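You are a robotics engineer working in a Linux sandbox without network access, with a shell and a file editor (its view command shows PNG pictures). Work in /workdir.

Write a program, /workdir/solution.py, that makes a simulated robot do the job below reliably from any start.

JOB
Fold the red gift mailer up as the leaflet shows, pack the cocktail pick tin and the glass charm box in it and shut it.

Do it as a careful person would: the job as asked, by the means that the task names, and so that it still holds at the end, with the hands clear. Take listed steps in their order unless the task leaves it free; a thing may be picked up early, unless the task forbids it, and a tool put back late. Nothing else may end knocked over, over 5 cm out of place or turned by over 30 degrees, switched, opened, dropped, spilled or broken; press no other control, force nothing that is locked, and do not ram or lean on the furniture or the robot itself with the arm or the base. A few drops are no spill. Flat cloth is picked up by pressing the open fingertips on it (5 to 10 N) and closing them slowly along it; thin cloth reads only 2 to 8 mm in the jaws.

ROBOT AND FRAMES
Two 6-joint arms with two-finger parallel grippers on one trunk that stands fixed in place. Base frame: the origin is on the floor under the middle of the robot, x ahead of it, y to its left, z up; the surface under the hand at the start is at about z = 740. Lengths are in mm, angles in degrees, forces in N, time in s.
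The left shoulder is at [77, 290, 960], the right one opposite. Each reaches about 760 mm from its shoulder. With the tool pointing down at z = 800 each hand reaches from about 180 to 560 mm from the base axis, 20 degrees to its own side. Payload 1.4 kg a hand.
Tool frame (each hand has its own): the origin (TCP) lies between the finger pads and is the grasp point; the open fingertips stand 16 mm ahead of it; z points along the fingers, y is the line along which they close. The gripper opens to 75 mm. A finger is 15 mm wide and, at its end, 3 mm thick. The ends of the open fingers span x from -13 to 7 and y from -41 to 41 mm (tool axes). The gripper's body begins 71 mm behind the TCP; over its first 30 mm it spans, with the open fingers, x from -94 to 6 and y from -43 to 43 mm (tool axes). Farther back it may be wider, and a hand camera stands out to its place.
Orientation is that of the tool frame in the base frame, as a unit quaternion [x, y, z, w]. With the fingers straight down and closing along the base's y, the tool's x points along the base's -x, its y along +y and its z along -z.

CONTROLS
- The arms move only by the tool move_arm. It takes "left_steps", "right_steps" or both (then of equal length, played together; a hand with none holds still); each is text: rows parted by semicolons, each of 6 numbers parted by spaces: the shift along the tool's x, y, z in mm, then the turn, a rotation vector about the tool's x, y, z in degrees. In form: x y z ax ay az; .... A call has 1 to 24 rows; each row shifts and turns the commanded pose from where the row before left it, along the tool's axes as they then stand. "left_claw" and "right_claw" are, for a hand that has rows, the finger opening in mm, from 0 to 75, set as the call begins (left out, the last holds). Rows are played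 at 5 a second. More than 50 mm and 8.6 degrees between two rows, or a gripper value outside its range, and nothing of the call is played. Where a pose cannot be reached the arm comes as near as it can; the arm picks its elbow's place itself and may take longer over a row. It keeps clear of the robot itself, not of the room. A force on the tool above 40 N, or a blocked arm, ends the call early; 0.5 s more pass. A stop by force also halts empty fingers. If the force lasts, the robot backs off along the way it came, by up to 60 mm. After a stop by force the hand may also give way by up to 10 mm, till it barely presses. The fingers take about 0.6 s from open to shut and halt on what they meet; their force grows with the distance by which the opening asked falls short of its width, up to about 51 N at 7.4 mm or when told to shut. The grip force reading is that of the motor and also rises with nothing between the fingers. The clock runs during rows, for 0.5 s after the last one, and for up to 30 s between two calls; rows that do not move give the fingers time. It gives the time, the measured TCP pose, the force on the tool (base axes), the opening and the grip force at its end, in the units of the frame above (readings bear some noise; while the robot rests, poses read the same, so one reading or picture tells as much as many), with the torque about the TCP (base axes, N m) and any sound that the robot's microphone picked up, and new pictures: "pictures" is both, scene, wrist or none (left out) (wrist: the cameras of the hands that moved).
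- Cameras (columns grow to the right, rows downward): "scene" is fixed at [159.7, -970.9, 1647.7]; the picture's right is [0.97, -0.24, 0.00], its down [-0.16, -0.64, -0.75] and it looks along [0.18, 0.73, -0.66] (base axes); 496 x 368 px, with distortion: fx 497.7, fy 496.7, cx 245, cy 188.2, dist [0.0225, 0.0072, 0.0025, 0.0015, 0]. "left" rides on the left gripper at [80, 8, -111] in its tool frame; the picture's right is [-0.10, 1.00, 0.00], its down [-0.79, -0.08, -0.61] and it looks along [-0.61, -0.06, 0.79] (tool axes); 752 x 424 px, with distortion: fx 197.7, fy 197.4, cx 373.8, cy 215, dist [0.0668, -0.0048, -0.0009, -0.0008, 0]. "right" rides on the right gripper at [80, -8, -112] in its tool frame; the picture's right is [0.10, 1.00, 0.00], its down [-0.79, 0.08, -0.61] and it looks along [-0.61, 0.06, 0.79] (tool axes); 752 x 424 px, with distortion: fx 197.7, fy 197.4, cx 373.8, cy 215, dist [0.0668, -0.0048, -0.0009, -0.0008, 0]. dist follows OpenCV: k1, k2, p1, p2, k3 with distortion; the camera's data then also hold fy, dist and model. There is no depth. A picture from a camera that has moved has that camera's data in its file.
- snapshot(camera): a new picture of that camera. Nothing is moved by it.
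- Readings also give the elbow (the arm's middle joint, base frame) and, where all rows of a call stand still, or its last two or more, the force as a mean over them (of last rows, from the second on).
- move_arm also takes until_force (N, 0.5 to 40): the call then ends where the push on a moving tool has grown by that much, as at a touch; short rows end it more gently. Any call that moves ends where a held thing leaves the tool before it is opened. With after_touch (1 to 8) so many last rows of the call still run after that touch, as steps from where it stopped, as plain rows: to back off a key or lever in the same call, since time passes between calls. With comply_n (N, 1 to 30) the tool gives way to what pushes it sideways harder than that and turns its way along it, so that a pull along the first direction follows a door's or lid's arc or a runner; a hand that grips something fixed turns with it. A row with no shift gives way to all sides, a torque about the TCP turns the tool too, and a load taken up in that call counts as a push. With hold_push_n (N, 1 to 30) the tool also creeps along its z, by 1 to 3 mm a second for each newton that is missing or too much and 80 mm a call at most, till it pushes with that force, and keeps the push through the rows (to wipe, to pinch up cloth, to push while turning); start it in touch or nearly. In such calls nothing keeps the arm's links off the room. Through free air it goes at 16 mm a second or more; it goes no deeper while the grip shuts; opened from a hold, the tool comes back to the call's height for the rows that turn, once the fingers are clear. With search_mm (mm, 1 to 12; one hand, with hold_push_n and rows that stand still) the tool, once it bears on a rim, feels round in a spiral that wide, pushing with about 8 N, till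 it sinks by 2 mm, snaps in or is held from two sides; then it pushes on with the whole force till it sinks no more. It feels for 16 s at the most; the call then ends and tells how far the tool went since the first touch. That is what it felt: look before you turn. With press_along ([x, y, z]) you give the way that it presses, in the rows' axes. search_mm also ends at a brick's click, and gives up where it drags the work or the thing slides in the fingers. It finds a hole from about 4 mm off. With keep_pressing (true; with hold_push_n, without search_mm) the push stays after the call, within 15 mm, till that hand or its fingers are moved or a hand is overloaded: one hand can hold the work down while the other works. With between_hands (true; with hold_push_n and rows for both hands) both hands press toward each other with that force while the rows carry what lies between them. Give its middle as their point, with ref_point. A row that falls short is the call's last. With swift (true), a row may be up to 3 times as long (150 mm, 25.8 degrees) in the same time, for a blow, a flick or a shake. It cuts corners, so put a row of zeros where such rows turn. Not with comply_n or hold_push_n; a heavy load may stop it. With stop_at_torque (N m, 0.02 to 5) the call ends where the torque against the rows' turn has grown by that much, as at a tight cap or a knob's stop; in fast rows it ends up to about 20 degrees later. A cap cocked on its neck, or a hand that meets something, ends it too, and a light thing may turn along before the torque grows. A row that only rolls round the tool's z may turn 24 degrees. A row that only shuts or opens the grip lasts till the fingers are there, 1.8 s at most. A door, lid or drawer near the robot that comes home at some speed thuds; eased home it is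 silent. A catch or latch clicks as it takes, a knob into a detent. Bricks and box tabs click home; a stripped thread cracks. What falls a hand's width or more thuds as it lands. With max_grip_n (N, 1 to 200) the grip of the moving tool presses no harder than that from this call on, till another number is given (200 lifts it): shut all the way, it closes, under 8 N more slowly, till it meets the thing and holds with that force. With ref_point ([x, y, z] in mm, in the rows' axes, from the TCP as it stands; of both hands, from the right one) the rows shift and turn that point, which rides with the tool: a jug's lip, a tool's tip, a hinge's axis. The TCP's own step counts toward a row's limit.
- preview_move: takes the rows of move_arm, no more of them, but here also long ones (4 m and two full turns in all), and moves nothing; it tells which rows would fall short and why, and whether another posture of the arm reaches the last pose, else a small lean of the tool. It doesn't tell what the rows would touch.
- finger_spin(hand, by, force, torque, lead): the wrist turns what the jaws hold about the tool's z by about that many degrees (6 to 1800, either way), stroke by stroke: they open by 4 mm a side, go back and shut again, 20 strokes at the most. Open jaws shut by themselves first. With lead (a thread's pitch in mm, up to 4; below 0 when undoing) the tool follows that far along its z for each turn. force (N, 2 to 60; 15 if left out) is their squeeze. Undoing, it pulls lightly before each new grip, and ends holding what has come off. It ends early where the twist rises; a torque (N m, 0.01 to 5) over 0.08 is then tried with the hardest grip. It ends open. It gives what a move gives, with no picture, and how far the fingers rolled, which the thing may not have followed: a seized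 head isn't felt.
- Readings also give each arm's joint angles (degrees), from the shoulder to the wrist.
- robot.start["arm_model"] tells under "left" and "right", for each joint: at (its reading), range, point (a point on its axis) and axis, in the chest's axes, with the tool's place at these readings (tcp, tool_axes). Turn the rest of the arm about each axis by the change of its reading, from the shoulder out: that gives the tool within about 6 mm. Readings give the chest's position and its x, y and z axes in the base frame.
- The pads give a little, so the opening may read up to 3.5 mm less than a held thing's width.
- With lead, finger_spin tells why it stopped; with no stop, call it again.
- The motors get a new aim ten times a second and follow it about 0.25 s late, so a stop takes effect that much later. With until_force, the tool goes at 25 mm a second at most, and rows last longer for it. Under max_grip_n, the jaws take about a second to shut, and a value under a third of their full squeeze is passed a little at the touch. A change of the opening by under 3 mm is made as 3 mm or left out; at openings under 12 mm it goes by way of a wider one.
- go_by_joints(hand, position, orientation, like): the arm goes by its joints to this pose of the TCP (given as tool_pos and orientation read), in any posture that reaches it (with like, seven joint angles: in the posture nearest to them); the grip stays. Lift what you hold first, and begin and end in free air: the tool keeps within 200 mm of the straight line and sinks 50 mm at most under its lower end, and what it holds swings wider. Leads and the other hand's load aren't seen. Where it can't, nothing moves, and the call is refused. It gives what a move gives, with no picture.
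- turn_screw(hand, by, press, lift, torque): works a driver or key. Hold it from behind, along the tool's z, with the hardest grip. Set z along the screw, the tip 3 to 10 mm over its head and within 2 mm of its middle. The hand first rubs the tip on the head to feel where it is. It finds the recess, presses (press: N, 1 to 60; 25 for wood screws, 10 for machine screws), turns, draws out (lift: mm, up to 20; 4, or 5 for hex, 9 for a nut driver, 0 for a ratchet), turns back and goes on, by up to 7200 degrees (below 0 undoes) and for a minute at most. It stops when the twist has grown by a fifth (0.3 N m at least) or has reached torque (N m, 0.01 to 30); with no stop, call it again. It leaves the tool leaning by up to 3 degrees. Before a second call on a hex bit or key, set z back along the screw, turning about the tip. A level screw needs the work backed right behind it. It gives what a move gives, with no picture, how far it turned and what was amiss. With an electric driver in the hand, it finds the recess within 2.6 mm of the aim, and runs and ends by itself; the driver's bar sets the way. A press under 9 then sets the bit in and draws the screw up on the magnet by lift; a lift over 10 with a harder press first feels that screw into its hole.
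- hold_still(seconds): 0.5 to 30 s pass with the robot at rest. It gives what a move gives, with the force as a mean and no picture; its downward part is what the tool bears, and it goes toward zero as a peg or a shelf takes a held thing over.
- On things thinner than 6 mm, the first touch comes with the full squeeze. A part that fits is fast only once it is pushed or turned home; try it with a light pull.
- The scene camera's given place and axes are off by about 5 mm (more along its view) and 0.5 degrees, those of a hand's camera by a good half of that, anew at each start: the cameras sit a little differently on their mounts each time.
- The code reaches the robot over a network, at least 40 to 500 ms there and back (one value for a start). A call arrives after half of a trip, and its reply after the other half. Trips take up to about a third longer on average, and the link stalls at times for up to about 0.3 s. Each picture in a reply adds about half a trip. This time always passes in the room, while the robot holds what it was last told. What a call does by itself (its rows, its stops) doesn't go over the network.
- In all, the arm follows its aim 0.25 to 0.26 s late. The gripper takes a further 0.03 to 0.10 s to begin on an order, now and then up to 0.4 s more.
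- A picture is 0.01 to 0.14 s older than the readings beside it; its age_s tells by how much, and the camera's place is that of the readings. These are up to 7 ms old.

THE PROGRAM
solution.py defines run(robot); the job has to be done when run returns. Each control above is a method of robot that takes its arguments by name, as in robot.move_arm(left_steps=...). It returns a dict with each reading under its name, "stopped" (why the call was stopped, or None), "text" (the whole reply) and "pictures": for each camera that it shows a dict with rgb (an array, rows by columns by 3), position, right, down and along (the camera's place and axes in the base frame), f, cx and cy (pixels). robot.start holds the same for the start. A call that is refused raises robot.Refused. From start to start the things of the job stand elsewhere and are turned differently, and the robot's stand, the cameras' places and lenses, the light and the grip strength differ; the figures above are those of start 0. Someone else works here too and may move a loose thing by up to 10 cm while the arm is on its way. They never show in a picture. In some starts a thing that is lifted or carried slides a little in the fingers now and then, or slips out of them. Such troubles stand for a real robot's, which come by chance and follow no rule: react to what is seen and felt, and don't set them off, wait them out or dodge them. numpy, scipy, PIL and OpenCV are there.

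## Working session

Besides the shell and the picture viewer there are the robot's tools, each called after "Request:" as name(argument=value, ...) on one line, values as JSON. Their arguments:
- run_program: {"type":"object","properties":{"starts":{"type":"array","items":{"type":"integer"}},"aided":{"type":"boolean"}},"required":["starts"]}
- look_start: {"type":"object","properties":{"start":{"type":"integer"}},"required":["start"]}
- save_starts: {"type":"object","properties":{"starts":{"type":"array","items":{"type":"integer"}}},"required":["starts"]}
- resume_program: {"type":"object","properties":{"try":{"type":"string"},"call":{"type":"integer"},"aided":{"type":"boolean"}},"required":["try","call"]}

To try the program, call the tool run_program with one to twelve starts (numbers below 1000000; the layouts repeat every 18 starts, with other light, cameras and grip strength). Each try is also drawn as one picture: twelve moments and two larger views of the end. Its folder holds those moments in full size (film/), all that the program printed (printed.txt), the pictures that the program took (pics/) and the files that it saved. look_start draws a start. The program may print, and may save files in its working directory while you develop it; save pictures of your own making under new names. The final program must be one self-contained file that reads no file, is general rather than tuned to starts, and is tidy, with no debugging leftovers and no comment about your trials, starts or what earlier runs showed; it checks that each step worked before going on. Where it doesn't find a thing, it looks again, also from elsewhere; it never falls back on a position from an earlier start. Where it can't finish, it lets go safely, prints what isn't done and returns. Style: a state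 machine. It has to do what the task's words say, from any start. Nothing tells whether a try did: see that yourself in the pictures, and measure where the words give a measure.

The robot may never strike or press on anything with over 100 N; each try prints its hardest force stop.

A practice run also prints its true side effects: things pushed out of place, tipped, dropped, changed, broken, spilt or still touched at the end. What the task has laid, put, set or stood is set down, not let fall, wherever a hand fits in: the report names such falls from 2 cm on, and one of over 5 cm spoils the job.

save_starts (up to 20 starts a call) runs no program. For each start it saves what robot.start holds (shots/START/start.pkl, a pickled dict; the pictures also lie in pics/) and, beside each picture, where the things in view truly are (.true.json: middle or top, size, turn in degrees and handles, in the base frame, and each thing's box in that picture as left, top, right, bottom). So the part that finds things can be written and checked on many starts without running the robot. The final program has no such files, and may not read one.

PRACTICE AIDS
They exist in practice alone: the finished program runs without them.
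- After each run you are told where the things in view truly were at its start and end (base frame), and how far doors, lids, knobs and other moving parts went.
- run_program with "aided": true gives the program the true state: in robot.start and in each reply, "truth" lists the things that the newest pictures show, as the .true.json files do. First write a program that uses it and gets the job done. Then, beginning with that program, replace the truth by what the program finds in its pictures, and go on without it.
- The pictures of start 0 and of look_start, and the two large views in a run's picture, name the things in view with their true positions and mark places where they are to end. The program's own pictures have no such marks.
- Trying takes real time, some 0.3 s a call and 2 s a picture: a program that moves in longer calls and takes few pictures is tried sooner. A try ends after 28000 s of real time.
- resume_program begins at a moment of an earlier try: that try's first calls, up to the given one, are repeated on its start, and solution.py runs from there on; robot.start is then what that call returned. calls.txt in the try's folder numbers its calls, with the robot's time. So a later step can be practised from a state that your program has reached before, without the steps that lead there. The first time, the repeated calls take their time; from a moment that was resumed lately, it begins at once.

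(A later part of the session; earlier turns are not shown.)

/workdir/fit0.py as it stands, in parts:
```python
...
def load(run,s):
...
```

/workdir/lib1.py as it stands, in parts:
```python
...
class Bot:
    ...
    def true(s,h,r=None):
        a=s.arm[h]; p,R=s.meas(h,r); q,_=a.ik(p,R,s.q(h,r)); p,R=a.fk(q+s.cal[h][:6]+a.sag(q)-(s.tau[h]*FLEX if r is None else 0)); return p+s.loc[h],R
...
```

View /workdir/v/a.png

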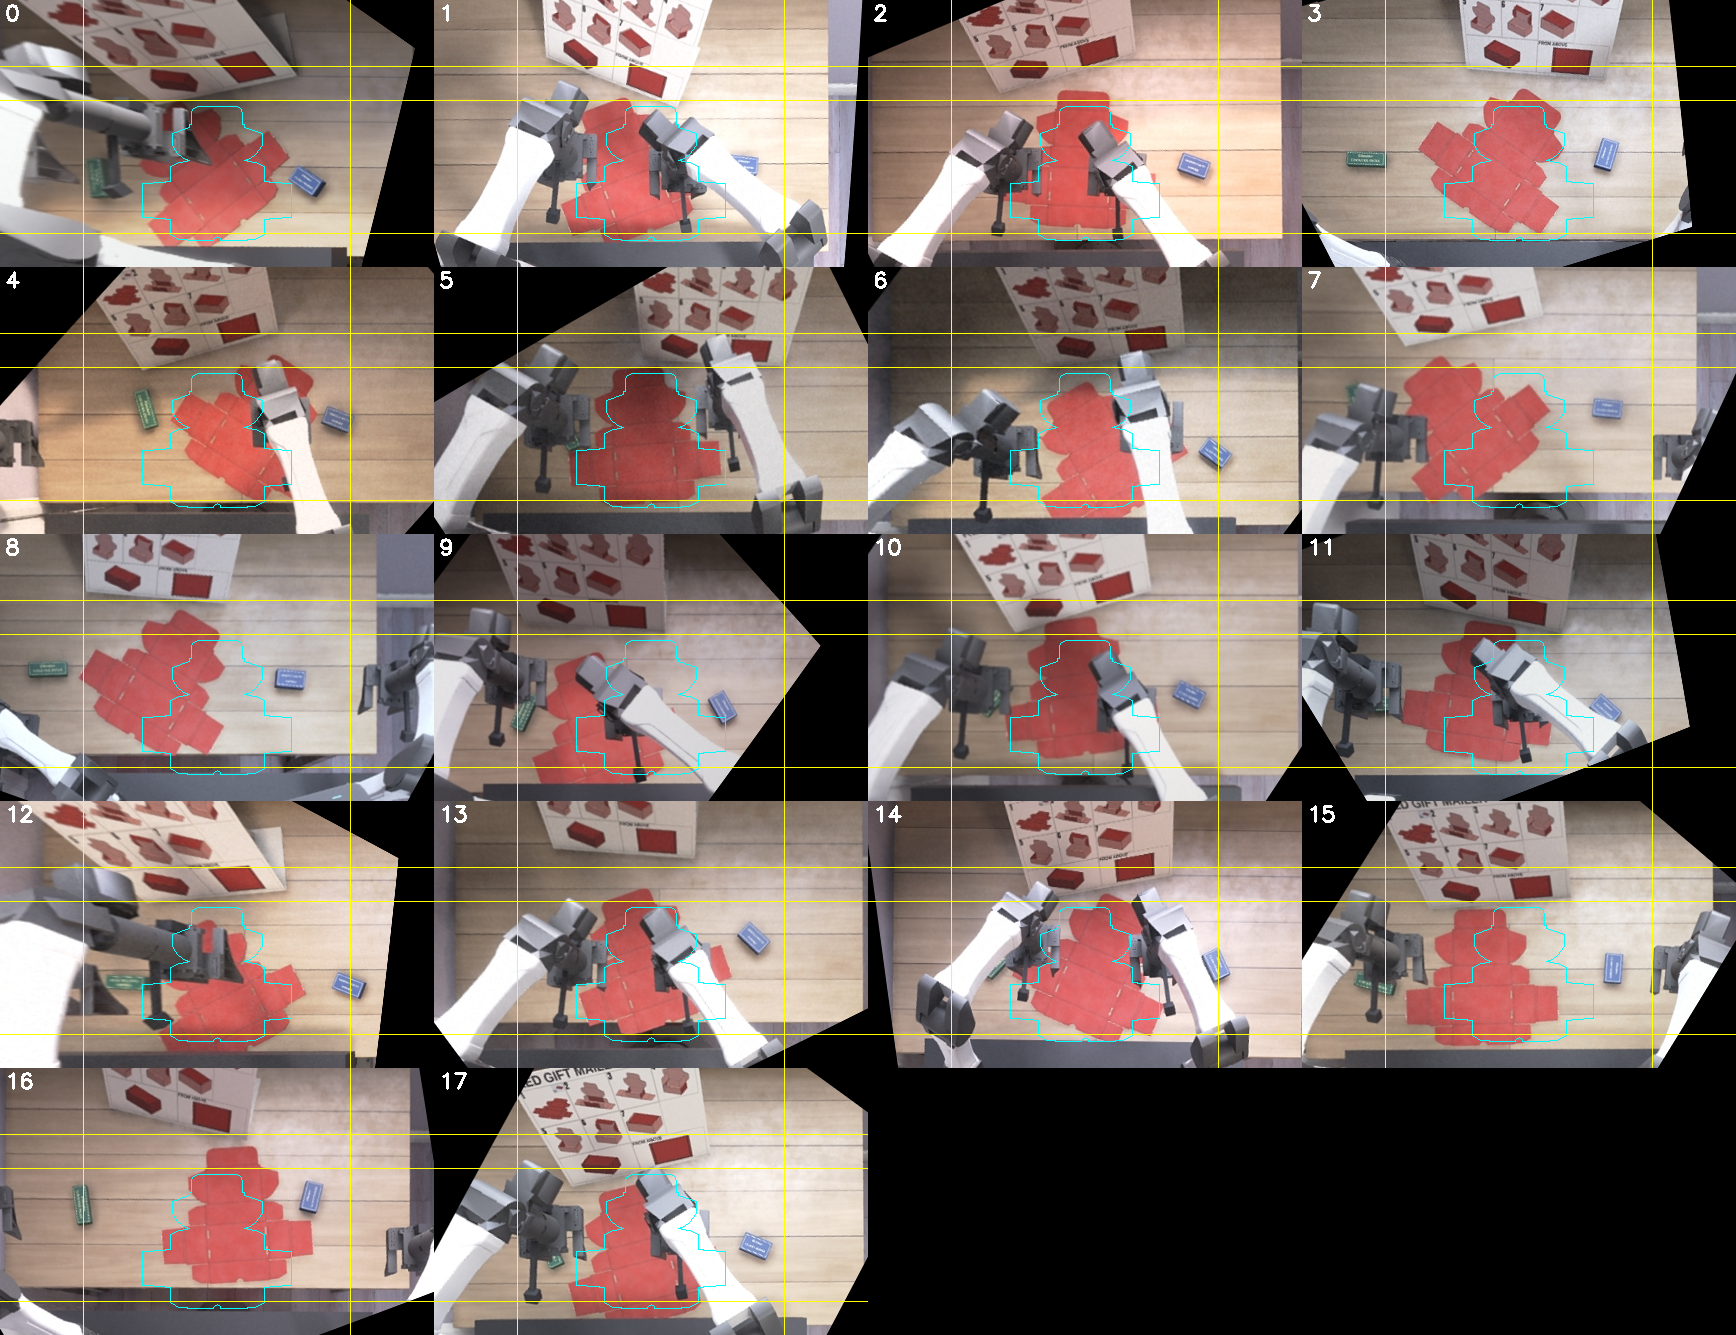

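```bash
cd /workdir && df -h . | tail -1; ls runs/031_start10 runs/077_start10; sed -n 1,12p e21.py | cut -c1-300; python3 - <<'E'
import json,pickle,numpy as np
np.set_printoptions(precision=2,suppress=True,linewidth=200)
from scipy.ndimage import gaussian_filter
for i in range(18):
    j=json.load(open(f'shots/{i}/pics/000_scene.true.json')); j=j if isinstance(j,list) else j.get('things',j)
    st=pickle.load(open(f'shots/{i}/start.pkl','rb')); o=''
    for c in ('scene','left','right'):
        f=gaussian_filter(st['pictures'][c]['rgb'].astype(np.float32),(.7,.7,0)); r=(f[...,0]-f[...,1])/(f[...,0]+10)
        h=np.histogram(r,np.arange(.1,.8,.02))[0]; k=h[15:].argmax()+15; m=h[5:k].argmin()+5
        o+=f' {c[0]} red {.11+.02*k:.2f} dip {.11+.02*m:.2f}'
    print(i,[t['centre'][2] for t in j if t['name']=='red gift mailer'],o)
print(list(st)); print({k:v for k,v in st['pictures']['left'].items() if k!='rgb'}); print(j[0])
m=st['arm_model']['left']; print({k:np.array(v) for k,v in m.items()})
print(np.load('colx.npy'))
E
sed -n 12,13p plan.py
```

```text
/dev/vda        252G  2.0G   80G   3% /
runs/031_start10:
calls.txt
film.png
log.pkl
out.txt
printed.txt
s1.pkl
solution.py

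runs/077_start10:
calls.txt
film
film.png
log.pkl
out.txt
pics
printed.txt
s0.pkl
s1.pkl
solution.py
@guard
def run(b):
    b.load('/workdir/runs/033_start10/s0.pkl'); b.snap('scene')
    drag(b,390,0,-90)
    RH=tool2(25,-5,265); h='right'; op=40; u=28
    R=blade(90,10,22,0); y=yo(R,90,op)
    b.go(left=b.P([-20,5,30],RH),right=[b.P([110,-100,50],R,y=y),b.P([u,-132,30],R,y=y)],left_claw=0,right_claw=op)
    H=press(b,'left',(-5,3),RH,N=27,z=4); b.show('hold',['left']); b.dump('s0'); b.p('calls',b.n)
    for F in (12,12,12):
        y,E=engage(b,h,(u,-119.5),90,R,F=6,op=op,tag='eng')
        b.go(left=b.P(H.u,RH,H.F+A(0,-5,0)),right=b.P(E,R,A(0,F,-1),y)); b.show('load',[h],y)
        C=A(u,-56.5,E[2]); r=C[1]-E[1]
0 [741.0]  s red 0.51 dip 0.35 l red 0.51 dip 0.31 r red 0.51 dip 0.33
1 [741.0]  s red 0.51 dip 0.31 l red 0.51 dip 0.29 r red 0.49 dip 0.29
2 [741.0]  s red 0.55 dip 0.41 l red 0.53 dip 0.35 r red 0.53 dip 0.31
3 [741.0]  s red 0.49 dip 0.29 l red 0.47 dip 0.35 r red 0.49 dip 0.35
4 [741.0]  s red 0.53 dip 0.37 l red 0.53 dip 0.35 r red 0.53 dip 0.35
5 [741.0]  s red 0.51 dip 0.35 l red 0.49 dip 0.31 r red 0.51 dip 0.31
6 [741.0]  s red 0.49 dip 0.37 l red 0.45 dip 0.29 r red 0.47 dip 0.35
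7 [741.0]  s red 0.51 dip 0.31 l red 0.49 dip 0.29 r red 0.47 dip 0.29
8 [741.0]  s red 0.49 dip 0.31 l red 0.51 dip 0.35 r red 0.51 dip 0.33
9 [741.0]  s red 0.51 dip 0.39 l red 0.45 dip 0.35 r red 0.45 dip 0.35
10 [741.0]  s red 0.51 dip 0.33 l red 0.49 dip 0.27 r red 0.51 dip 0.33
11 [741.0]  s red 0.49 dip 0.33 l red 0.49 dip 0.31 r red 0.49 dip 0.29
12 [741.0]  s red 0.51 dip 0.35 l red 0.51 dip 0.31 r red 0.51 dip 0.33
13 [741.0]  s red 0.51 dip 0.31 l red 0.49 dip 0.29 r red 0.49 dip 0.31
14 [741.0]  s red 0.51 dip 0.35 l red 0.45 dip 0.25 r red 0.51 dip 0.35
15 [741.0]  s red 0.51 dip 0.33 l red 0.51 dip 0.35 r red 0.51 dip 0.37
16 [741.0]  s red 0.51 dip 0.37 l red 0.51 dip 0.37 r red 0.51 dip 0.37
17 [741.0]  s red 0.51 dip 0.33 l red 0.51 dip 0.35 r red 0.51 dip 0.31
['stopped', 'text', 'clock', 'left_tool_pos', 'left_orientation', 'left_ft_force', 'left_moment', 'left_opening', 'left_finger_force', 'left_joint angles', 'left_elbow', 'right_tool_pos', 'right_orientation', 'right_ft_force', 'right_moment', 'right_opening', 'right_finger_force', 'right_joint angles', 'right_elbow', 'chest position', 'chest axes', 'pictures', 'arm_model']
{'position': array([ 225.7,  144.6, 1104.7]), 'right': array([ 0.1 ,  0.99, -0.02]), 'down': array([ 0.79, -0.07,  0.61]), 'along': array([ 0.61, -0.07, -0.79]), 'f': 197.7, 'cx': 373.8, 'cy': 215.0, 'fy': 197.4, 'dist': array([ 0.07, -0.  , -0.  , -0.  ,  0.  ]), 'model': 'radial', 'age_s': 0.045}
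{'name': 'red gift mailer', 'centre': [268.0, 10.0, 741.0], 'size': [186.0, 113.0, 3.0], 'yaw': -76.0, 'tilt': 0, 'foot_top_z': [740.0, 743.0], 'box': [195, 140, 265, 204]}
{'at': array([29.36, 12.87,  0.  , 87.23, 79.29, 89.25, 29.22]), 'range': array([[-148.,  173.],
       [ -88.,  118.],
       [   0.,    0.],
       [   2.,  175.],
       [ -88.,   88.],
       [   2.,  178.],
       [-118.,  118.]]), 'point': array([[ 60. , 300. , -40.9],
       [ 77.4, 290.2,   0. ],
       [ 77.4, 290.2,   0. ],
       [128.6, 261.4, 257.4],
       [348. , 137.9, 273.5],
       [383.2, 118.2, 199.9],
       [348.9, 137. , 164.2]]), 'axis': array([[ 0.  ,  0.  , -1.  ],
       [ 0.49,  0.87,  0.  ],
       [ 0.  ,  0.  ,  0.  ],
       [ 0.49,  0.87,  0.  ],
       [ 0.49,  0.87,  0.  ],
       [ 0.87, -0.49,  0.01],
       [-0.  ,  0.02,  1.  ]]), 'slides': array([False, False, False, False, False, False, False]), 'tcp': array([305.2, 134.9,  33.1]), 'tool_axes': array([[-1.  ,  0.  , -0.  ],
       [ 0.  ,  1.  , -0.02],
       [ 0.  , -0.02, -1.  ]])}
[   6.43    5.02   25.43  -42.38   16.01  -90.12  -61.32   42.84  -96.32  -77.93    3.34   -4.97    6.37 -106.61    4.92 -131.77    8.36   83.01 -106.58    4.48   98.87 -125.81   35.37   33.51
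   33.35   26.8    48.12   72.03    2.57    0.    161.4   794.01  859.71]
FC,TC=parts(CX)
# visual shape, for clearance to the card and the table
```

```bash
cd /workdir && for r in 030 031; do sed -n '/^@guard/,$p' runs/${r}_start10/solution.py | cut -c1-330; done; python3 - <<'E'
import pickle,numpy as np
np.set_printoptions(precision=2,suppress=True,linewidth=200)
d=pickle.load(open('runs/077_start10/s1.pkl','rb')); print(d['cal'],d['bias'])
print(open('runs/004_start10/out.txt').read()[:1800])
E
sed -n 14,15p plan.py; ls runs/077_start10/pics | head; cat runs/077_start10/printed.txt | head
```

```text
@guard
def run(b):
    b.load('/workdir/runs/026_start10/s0.pkl'); b.snap('scene')
    sg=-1; h,g=HAND[sg],HAND[-sg]; az=270-19*sg; R=blade(az,10,20,90-109*sg); RH=blade(90,0,35,90+90*sg); d=A(*cs(az),0)
    b.go(**{g:b.P([sg*10,-5,30],RH),h:[b.P([sg*115,0,70],R),b.P([sg*100,222,40],R)],g+'_claw':50,h+'_claw':60})
    H=press(b,g,(sg*10,-5),RH,N=28,op=50,z=6); b.show('hold')
    y,E=engage(b,h,(sg*100,213),az,R,F=8,tag='bw'); r=156.5
    F=lambda a:np.interp(a,[35,60],[8,2.5]); f=1.5
    for an in ((2,5,9),(14,20),(23,),(26,),(29,),(32,),(35,),(39,43,51,60,70)):
        f=fold(b,h,E-A(0,r,0),(0,1,0),Z,r,an,R,F,y,(g,H),f=f,tag='bw',side=lambda a:F(a)*A(d[0],0,0),give=(.5,0)); b.snap(h)
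        if b.T['back wall']['now']<4 and an[0]>10: break
@guard
def run(b):
    b.load('/workdir/runs/026_start10/s0.pkl'); b.snap('scene')
    sg=-1; h,g=HAND[sg],HAND[-sg]; az=270-19*sg; R=blade(az,10,20,90-109*sg); RH=blade(90,0,35,90+90*sg); d=A(*cs(az),0)
    b.go(**{g:b.P([sg*10,-5,30],RH),h:[b.P([sg*115,0,70],R),b.P([sg*100,222,40],R)],g+'_claw':50,h+'_claw':60})
    H=press(b,g,(sg*10,-5),RH,N=28,op=50,z=6); b.show('hold')
    y,E=engage(b,h,(sg*100,213),az,R,F=6,tag='bw'); r=156.5
    F=lambda a:np.interp(a,[35,60],[6,3]); C=E-A(0,r,0)
    b.p(flick(b,h,C,(0,1,0),Z,r,np.arange(5,56,5),R,F,lambda a:np.interp(a,[0,25],[1.5,3]),y,side=lambda a:F(a)*A(d[0],0,0)),b.ang(),b.mp())
    for i in range(4): b.call('hold_still',seconds=2); b.p(b.tip(h,y),b.ang(),b.mp())
    b.go(**{h:b.P(b.tip(h,y)+A(0,20,10),R,y=y)}); b.show('off')
    b.go(**{h:b.P(b.tip(h,y)+A(sg*60,0,20),R,y=y)}); b.show('off')
{'left': array([ 0.77, -1.32,  1.29, -2.37,  1.09, -2.19, -1.02,  0.14,  3.07, -0.31,  0.23, -0.06]), 'right': array([-1.01, -0.53, -0.15,  0.99, -0.46,  0.82,  0.22, -0.3 ,  0.11, -0.14,  0.  ,  0.12])} {'left': array([ 0.17,  0.66, -1.21, -0.26, -0.28, -0.41]), 'right': array([-0.09, -0.8 ,  0.41, -0.61,  0.05,  0.19])}
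calib left 244 [ 0.8 -0.6  0.8 -2.1  1.3 -1.7  0.1  0.   0.1 -0.  -0.   0. ] [ 0.1 -0.1  0.1 -0.   0.1  0. ]
calib left 211 [ 1.  -1.   0.9 -2.5  1.2 -1.9 -0.1  0.2  1.  -0.4  0.3 -0.1] [ 0.3  1.   0.2 -0.1  1.1  0.6]
calib left 217 [ 0.8 -1.3  1.4 -2.6  1.1 -2.1 -1.1  0.2  2.4 -0.4  0.3 -0.1] [ 0.1 -2.4  0.6  0.  -0.4  0.1]
calib left 219 [ 0.8 -1.3  1.3 -2.4  1.1 -2.2 -1.   0.1  3.1 -0.3  0.2 -0.1] [-0.8 -0.8  0.6 -0.5  0.1  1. ]
calib right 244 [-1.1 -0.7  0.   0.9 -0.5  1.1  0.  -0.  -0.1 -0.  -0.   0. ] [ 0.   0.1 -0.  -0.  -0.   0. ]
calib right 217 [-1.  -0.5 -0.3  1.1 -0.4  1.   0.2 -0.2  0.  -0.1  0.   0.1] [-0.6 -0.2  0.4  0.4 -0.1 -0.1]
calib right 222 [-1.  -0.5 -0.2  1.1 -0.5  0.9  0.1 -0.4  0.1 -0.1  0.   0.1] [ 0.2  0.5 -0.   0.  -0.2 -0.4]
calib right 227 [-1.  -0.5 -0.1  1.  -0.5  0.8  0.2 -0.3  0.1 -0.1  0.   0.1] [ 0.3  0.6  1.2 -0.   0.3 -1.9]
n 11
every row is in reach
13  t=33.6 | l [-22.    7.3  62.2] e[-2.1  7.   2.3] F[-0.6  0.8  2.1] | r [ 73.1 -22.4  90.4] e[ 3.1 -2.1  0.3] F[ 3.5 -2.8  0.3]  (array([0., 0., 1.]), -83.0, 0)
14  t=36.8 | l [-20.    0.4  57.1] e[-0.1  0.4 -2.9] F[ 0.6  2.4 -3.4] | r [ 72.9 -22.3  90.5] e[ 2.9 -2.1  0.4] F[ 2.3 -2.7 -0.1]  (array([0., 0., 1.]), -83.0, 0)
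15  t=40.3 | l [-18.2  -2.7  62.6] e[ 1.6 -2.7  2.6] F[-0.5 -1.8 -0.4] | r [68.6  4.9 30.1] e[-1.7  4.8  5.3] F[ 0.2 -0.   1.4]  (array([0., 0., 1.]), -83.0, 0)
   >> ['left hand out of reach, approached as far as the arm can: row 3 (row 3: the arm would meet the other arm; short by 0.0 mm and 7.0 degrees)']
16  t=41.7 | l [-20.2   0.4  63.2] e[0. 0. 0.] F[-3.5 -3.7  0.2] | r [68.7  4.7 29.9] e[0. 0. 0.] F[-0.1  0.1  1.4]  (array([0., 0., 1.]), -83.0, 0)
17  t=42.9 | l [-24.3   6.9  58.9] e[-4.2  6.5 -1.2] F[2.4 4.9 1.7] | r [78.2 -9.7 18.7] e[ 8.3 -9.2 -6.5] F[ 
FV=np.array(seg([3,1.5,13,2],[3,23,-58,3],9)+seg([-5,1.5,13,2],[-40,13,-28,3],6)+seg([-40,13,-28,3],[-90,23,-56,3],6)[1:]+seg([3,23,-58,3],[-90,23,-58,3],6)[1:-1]+seg([3,2,0,2],[3,2,-58,2],7)+seg([-15,2,0,2],[-42,2,-30,2],4)[1:]+seg([-42,2,-30,2],[-90,2,-58,2],5)[1:])
TV=np.array([p for yy in (-35,0,35) for p in seg([-86,yy,-80,9],[-2,yy,-80,9],5)]+seg([-44,0,-110,31],[-44,0,-150,31],3)+seg([10,0,-105,9],[60,0,-122,9],4)+[[x,y+8,z,11] for y in(-11,11) for x,z in ((72,-120),(90,-108),(85,-134),(100,-124))])
471_scene.json
471_scene.png
499_right.json
499_right.png
500_scene.json
500_scene.png
```

```bash
cd /workdir && cat > t21.py <<'E'
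import pickle,numpy as np,cv2
rows=[]
for i in (2,4,6,9):
    st=pickle.load(open(f'shots/{i}/start.pkl','rb')); r=[]
    for c in ('scene','right'):
        im=st['pictures'][c]['rgb']; f=cv2.GaussianBlur(im.astype(np.float32),(0,0),.7); R,G,B=f.transpose(2,0,1)
        x=np.minimum(R-G,R-2*G+B)/(R+10); g=(G-np.maximum(R,B))/(G+10); b=(B-np.maximum(R,G))/(B+10)
        o=np.stack([x/.5,g/.3,b/.4],-1); r+=[cv2.resize(im,(int(im.shape[1]*250/im.shape[0]),250)),cv2.resize((np.clip(o,0,1)*255).astype(np.uint8),(int(im.shape[1]*250/im.shape[0]),250))]
    rows.append(np.hstack(r))
cv2.imwrite('v/a.png',np.vstack(rows)[...,::-1])
E
python3 t21.py
```

```text
(no output)
```

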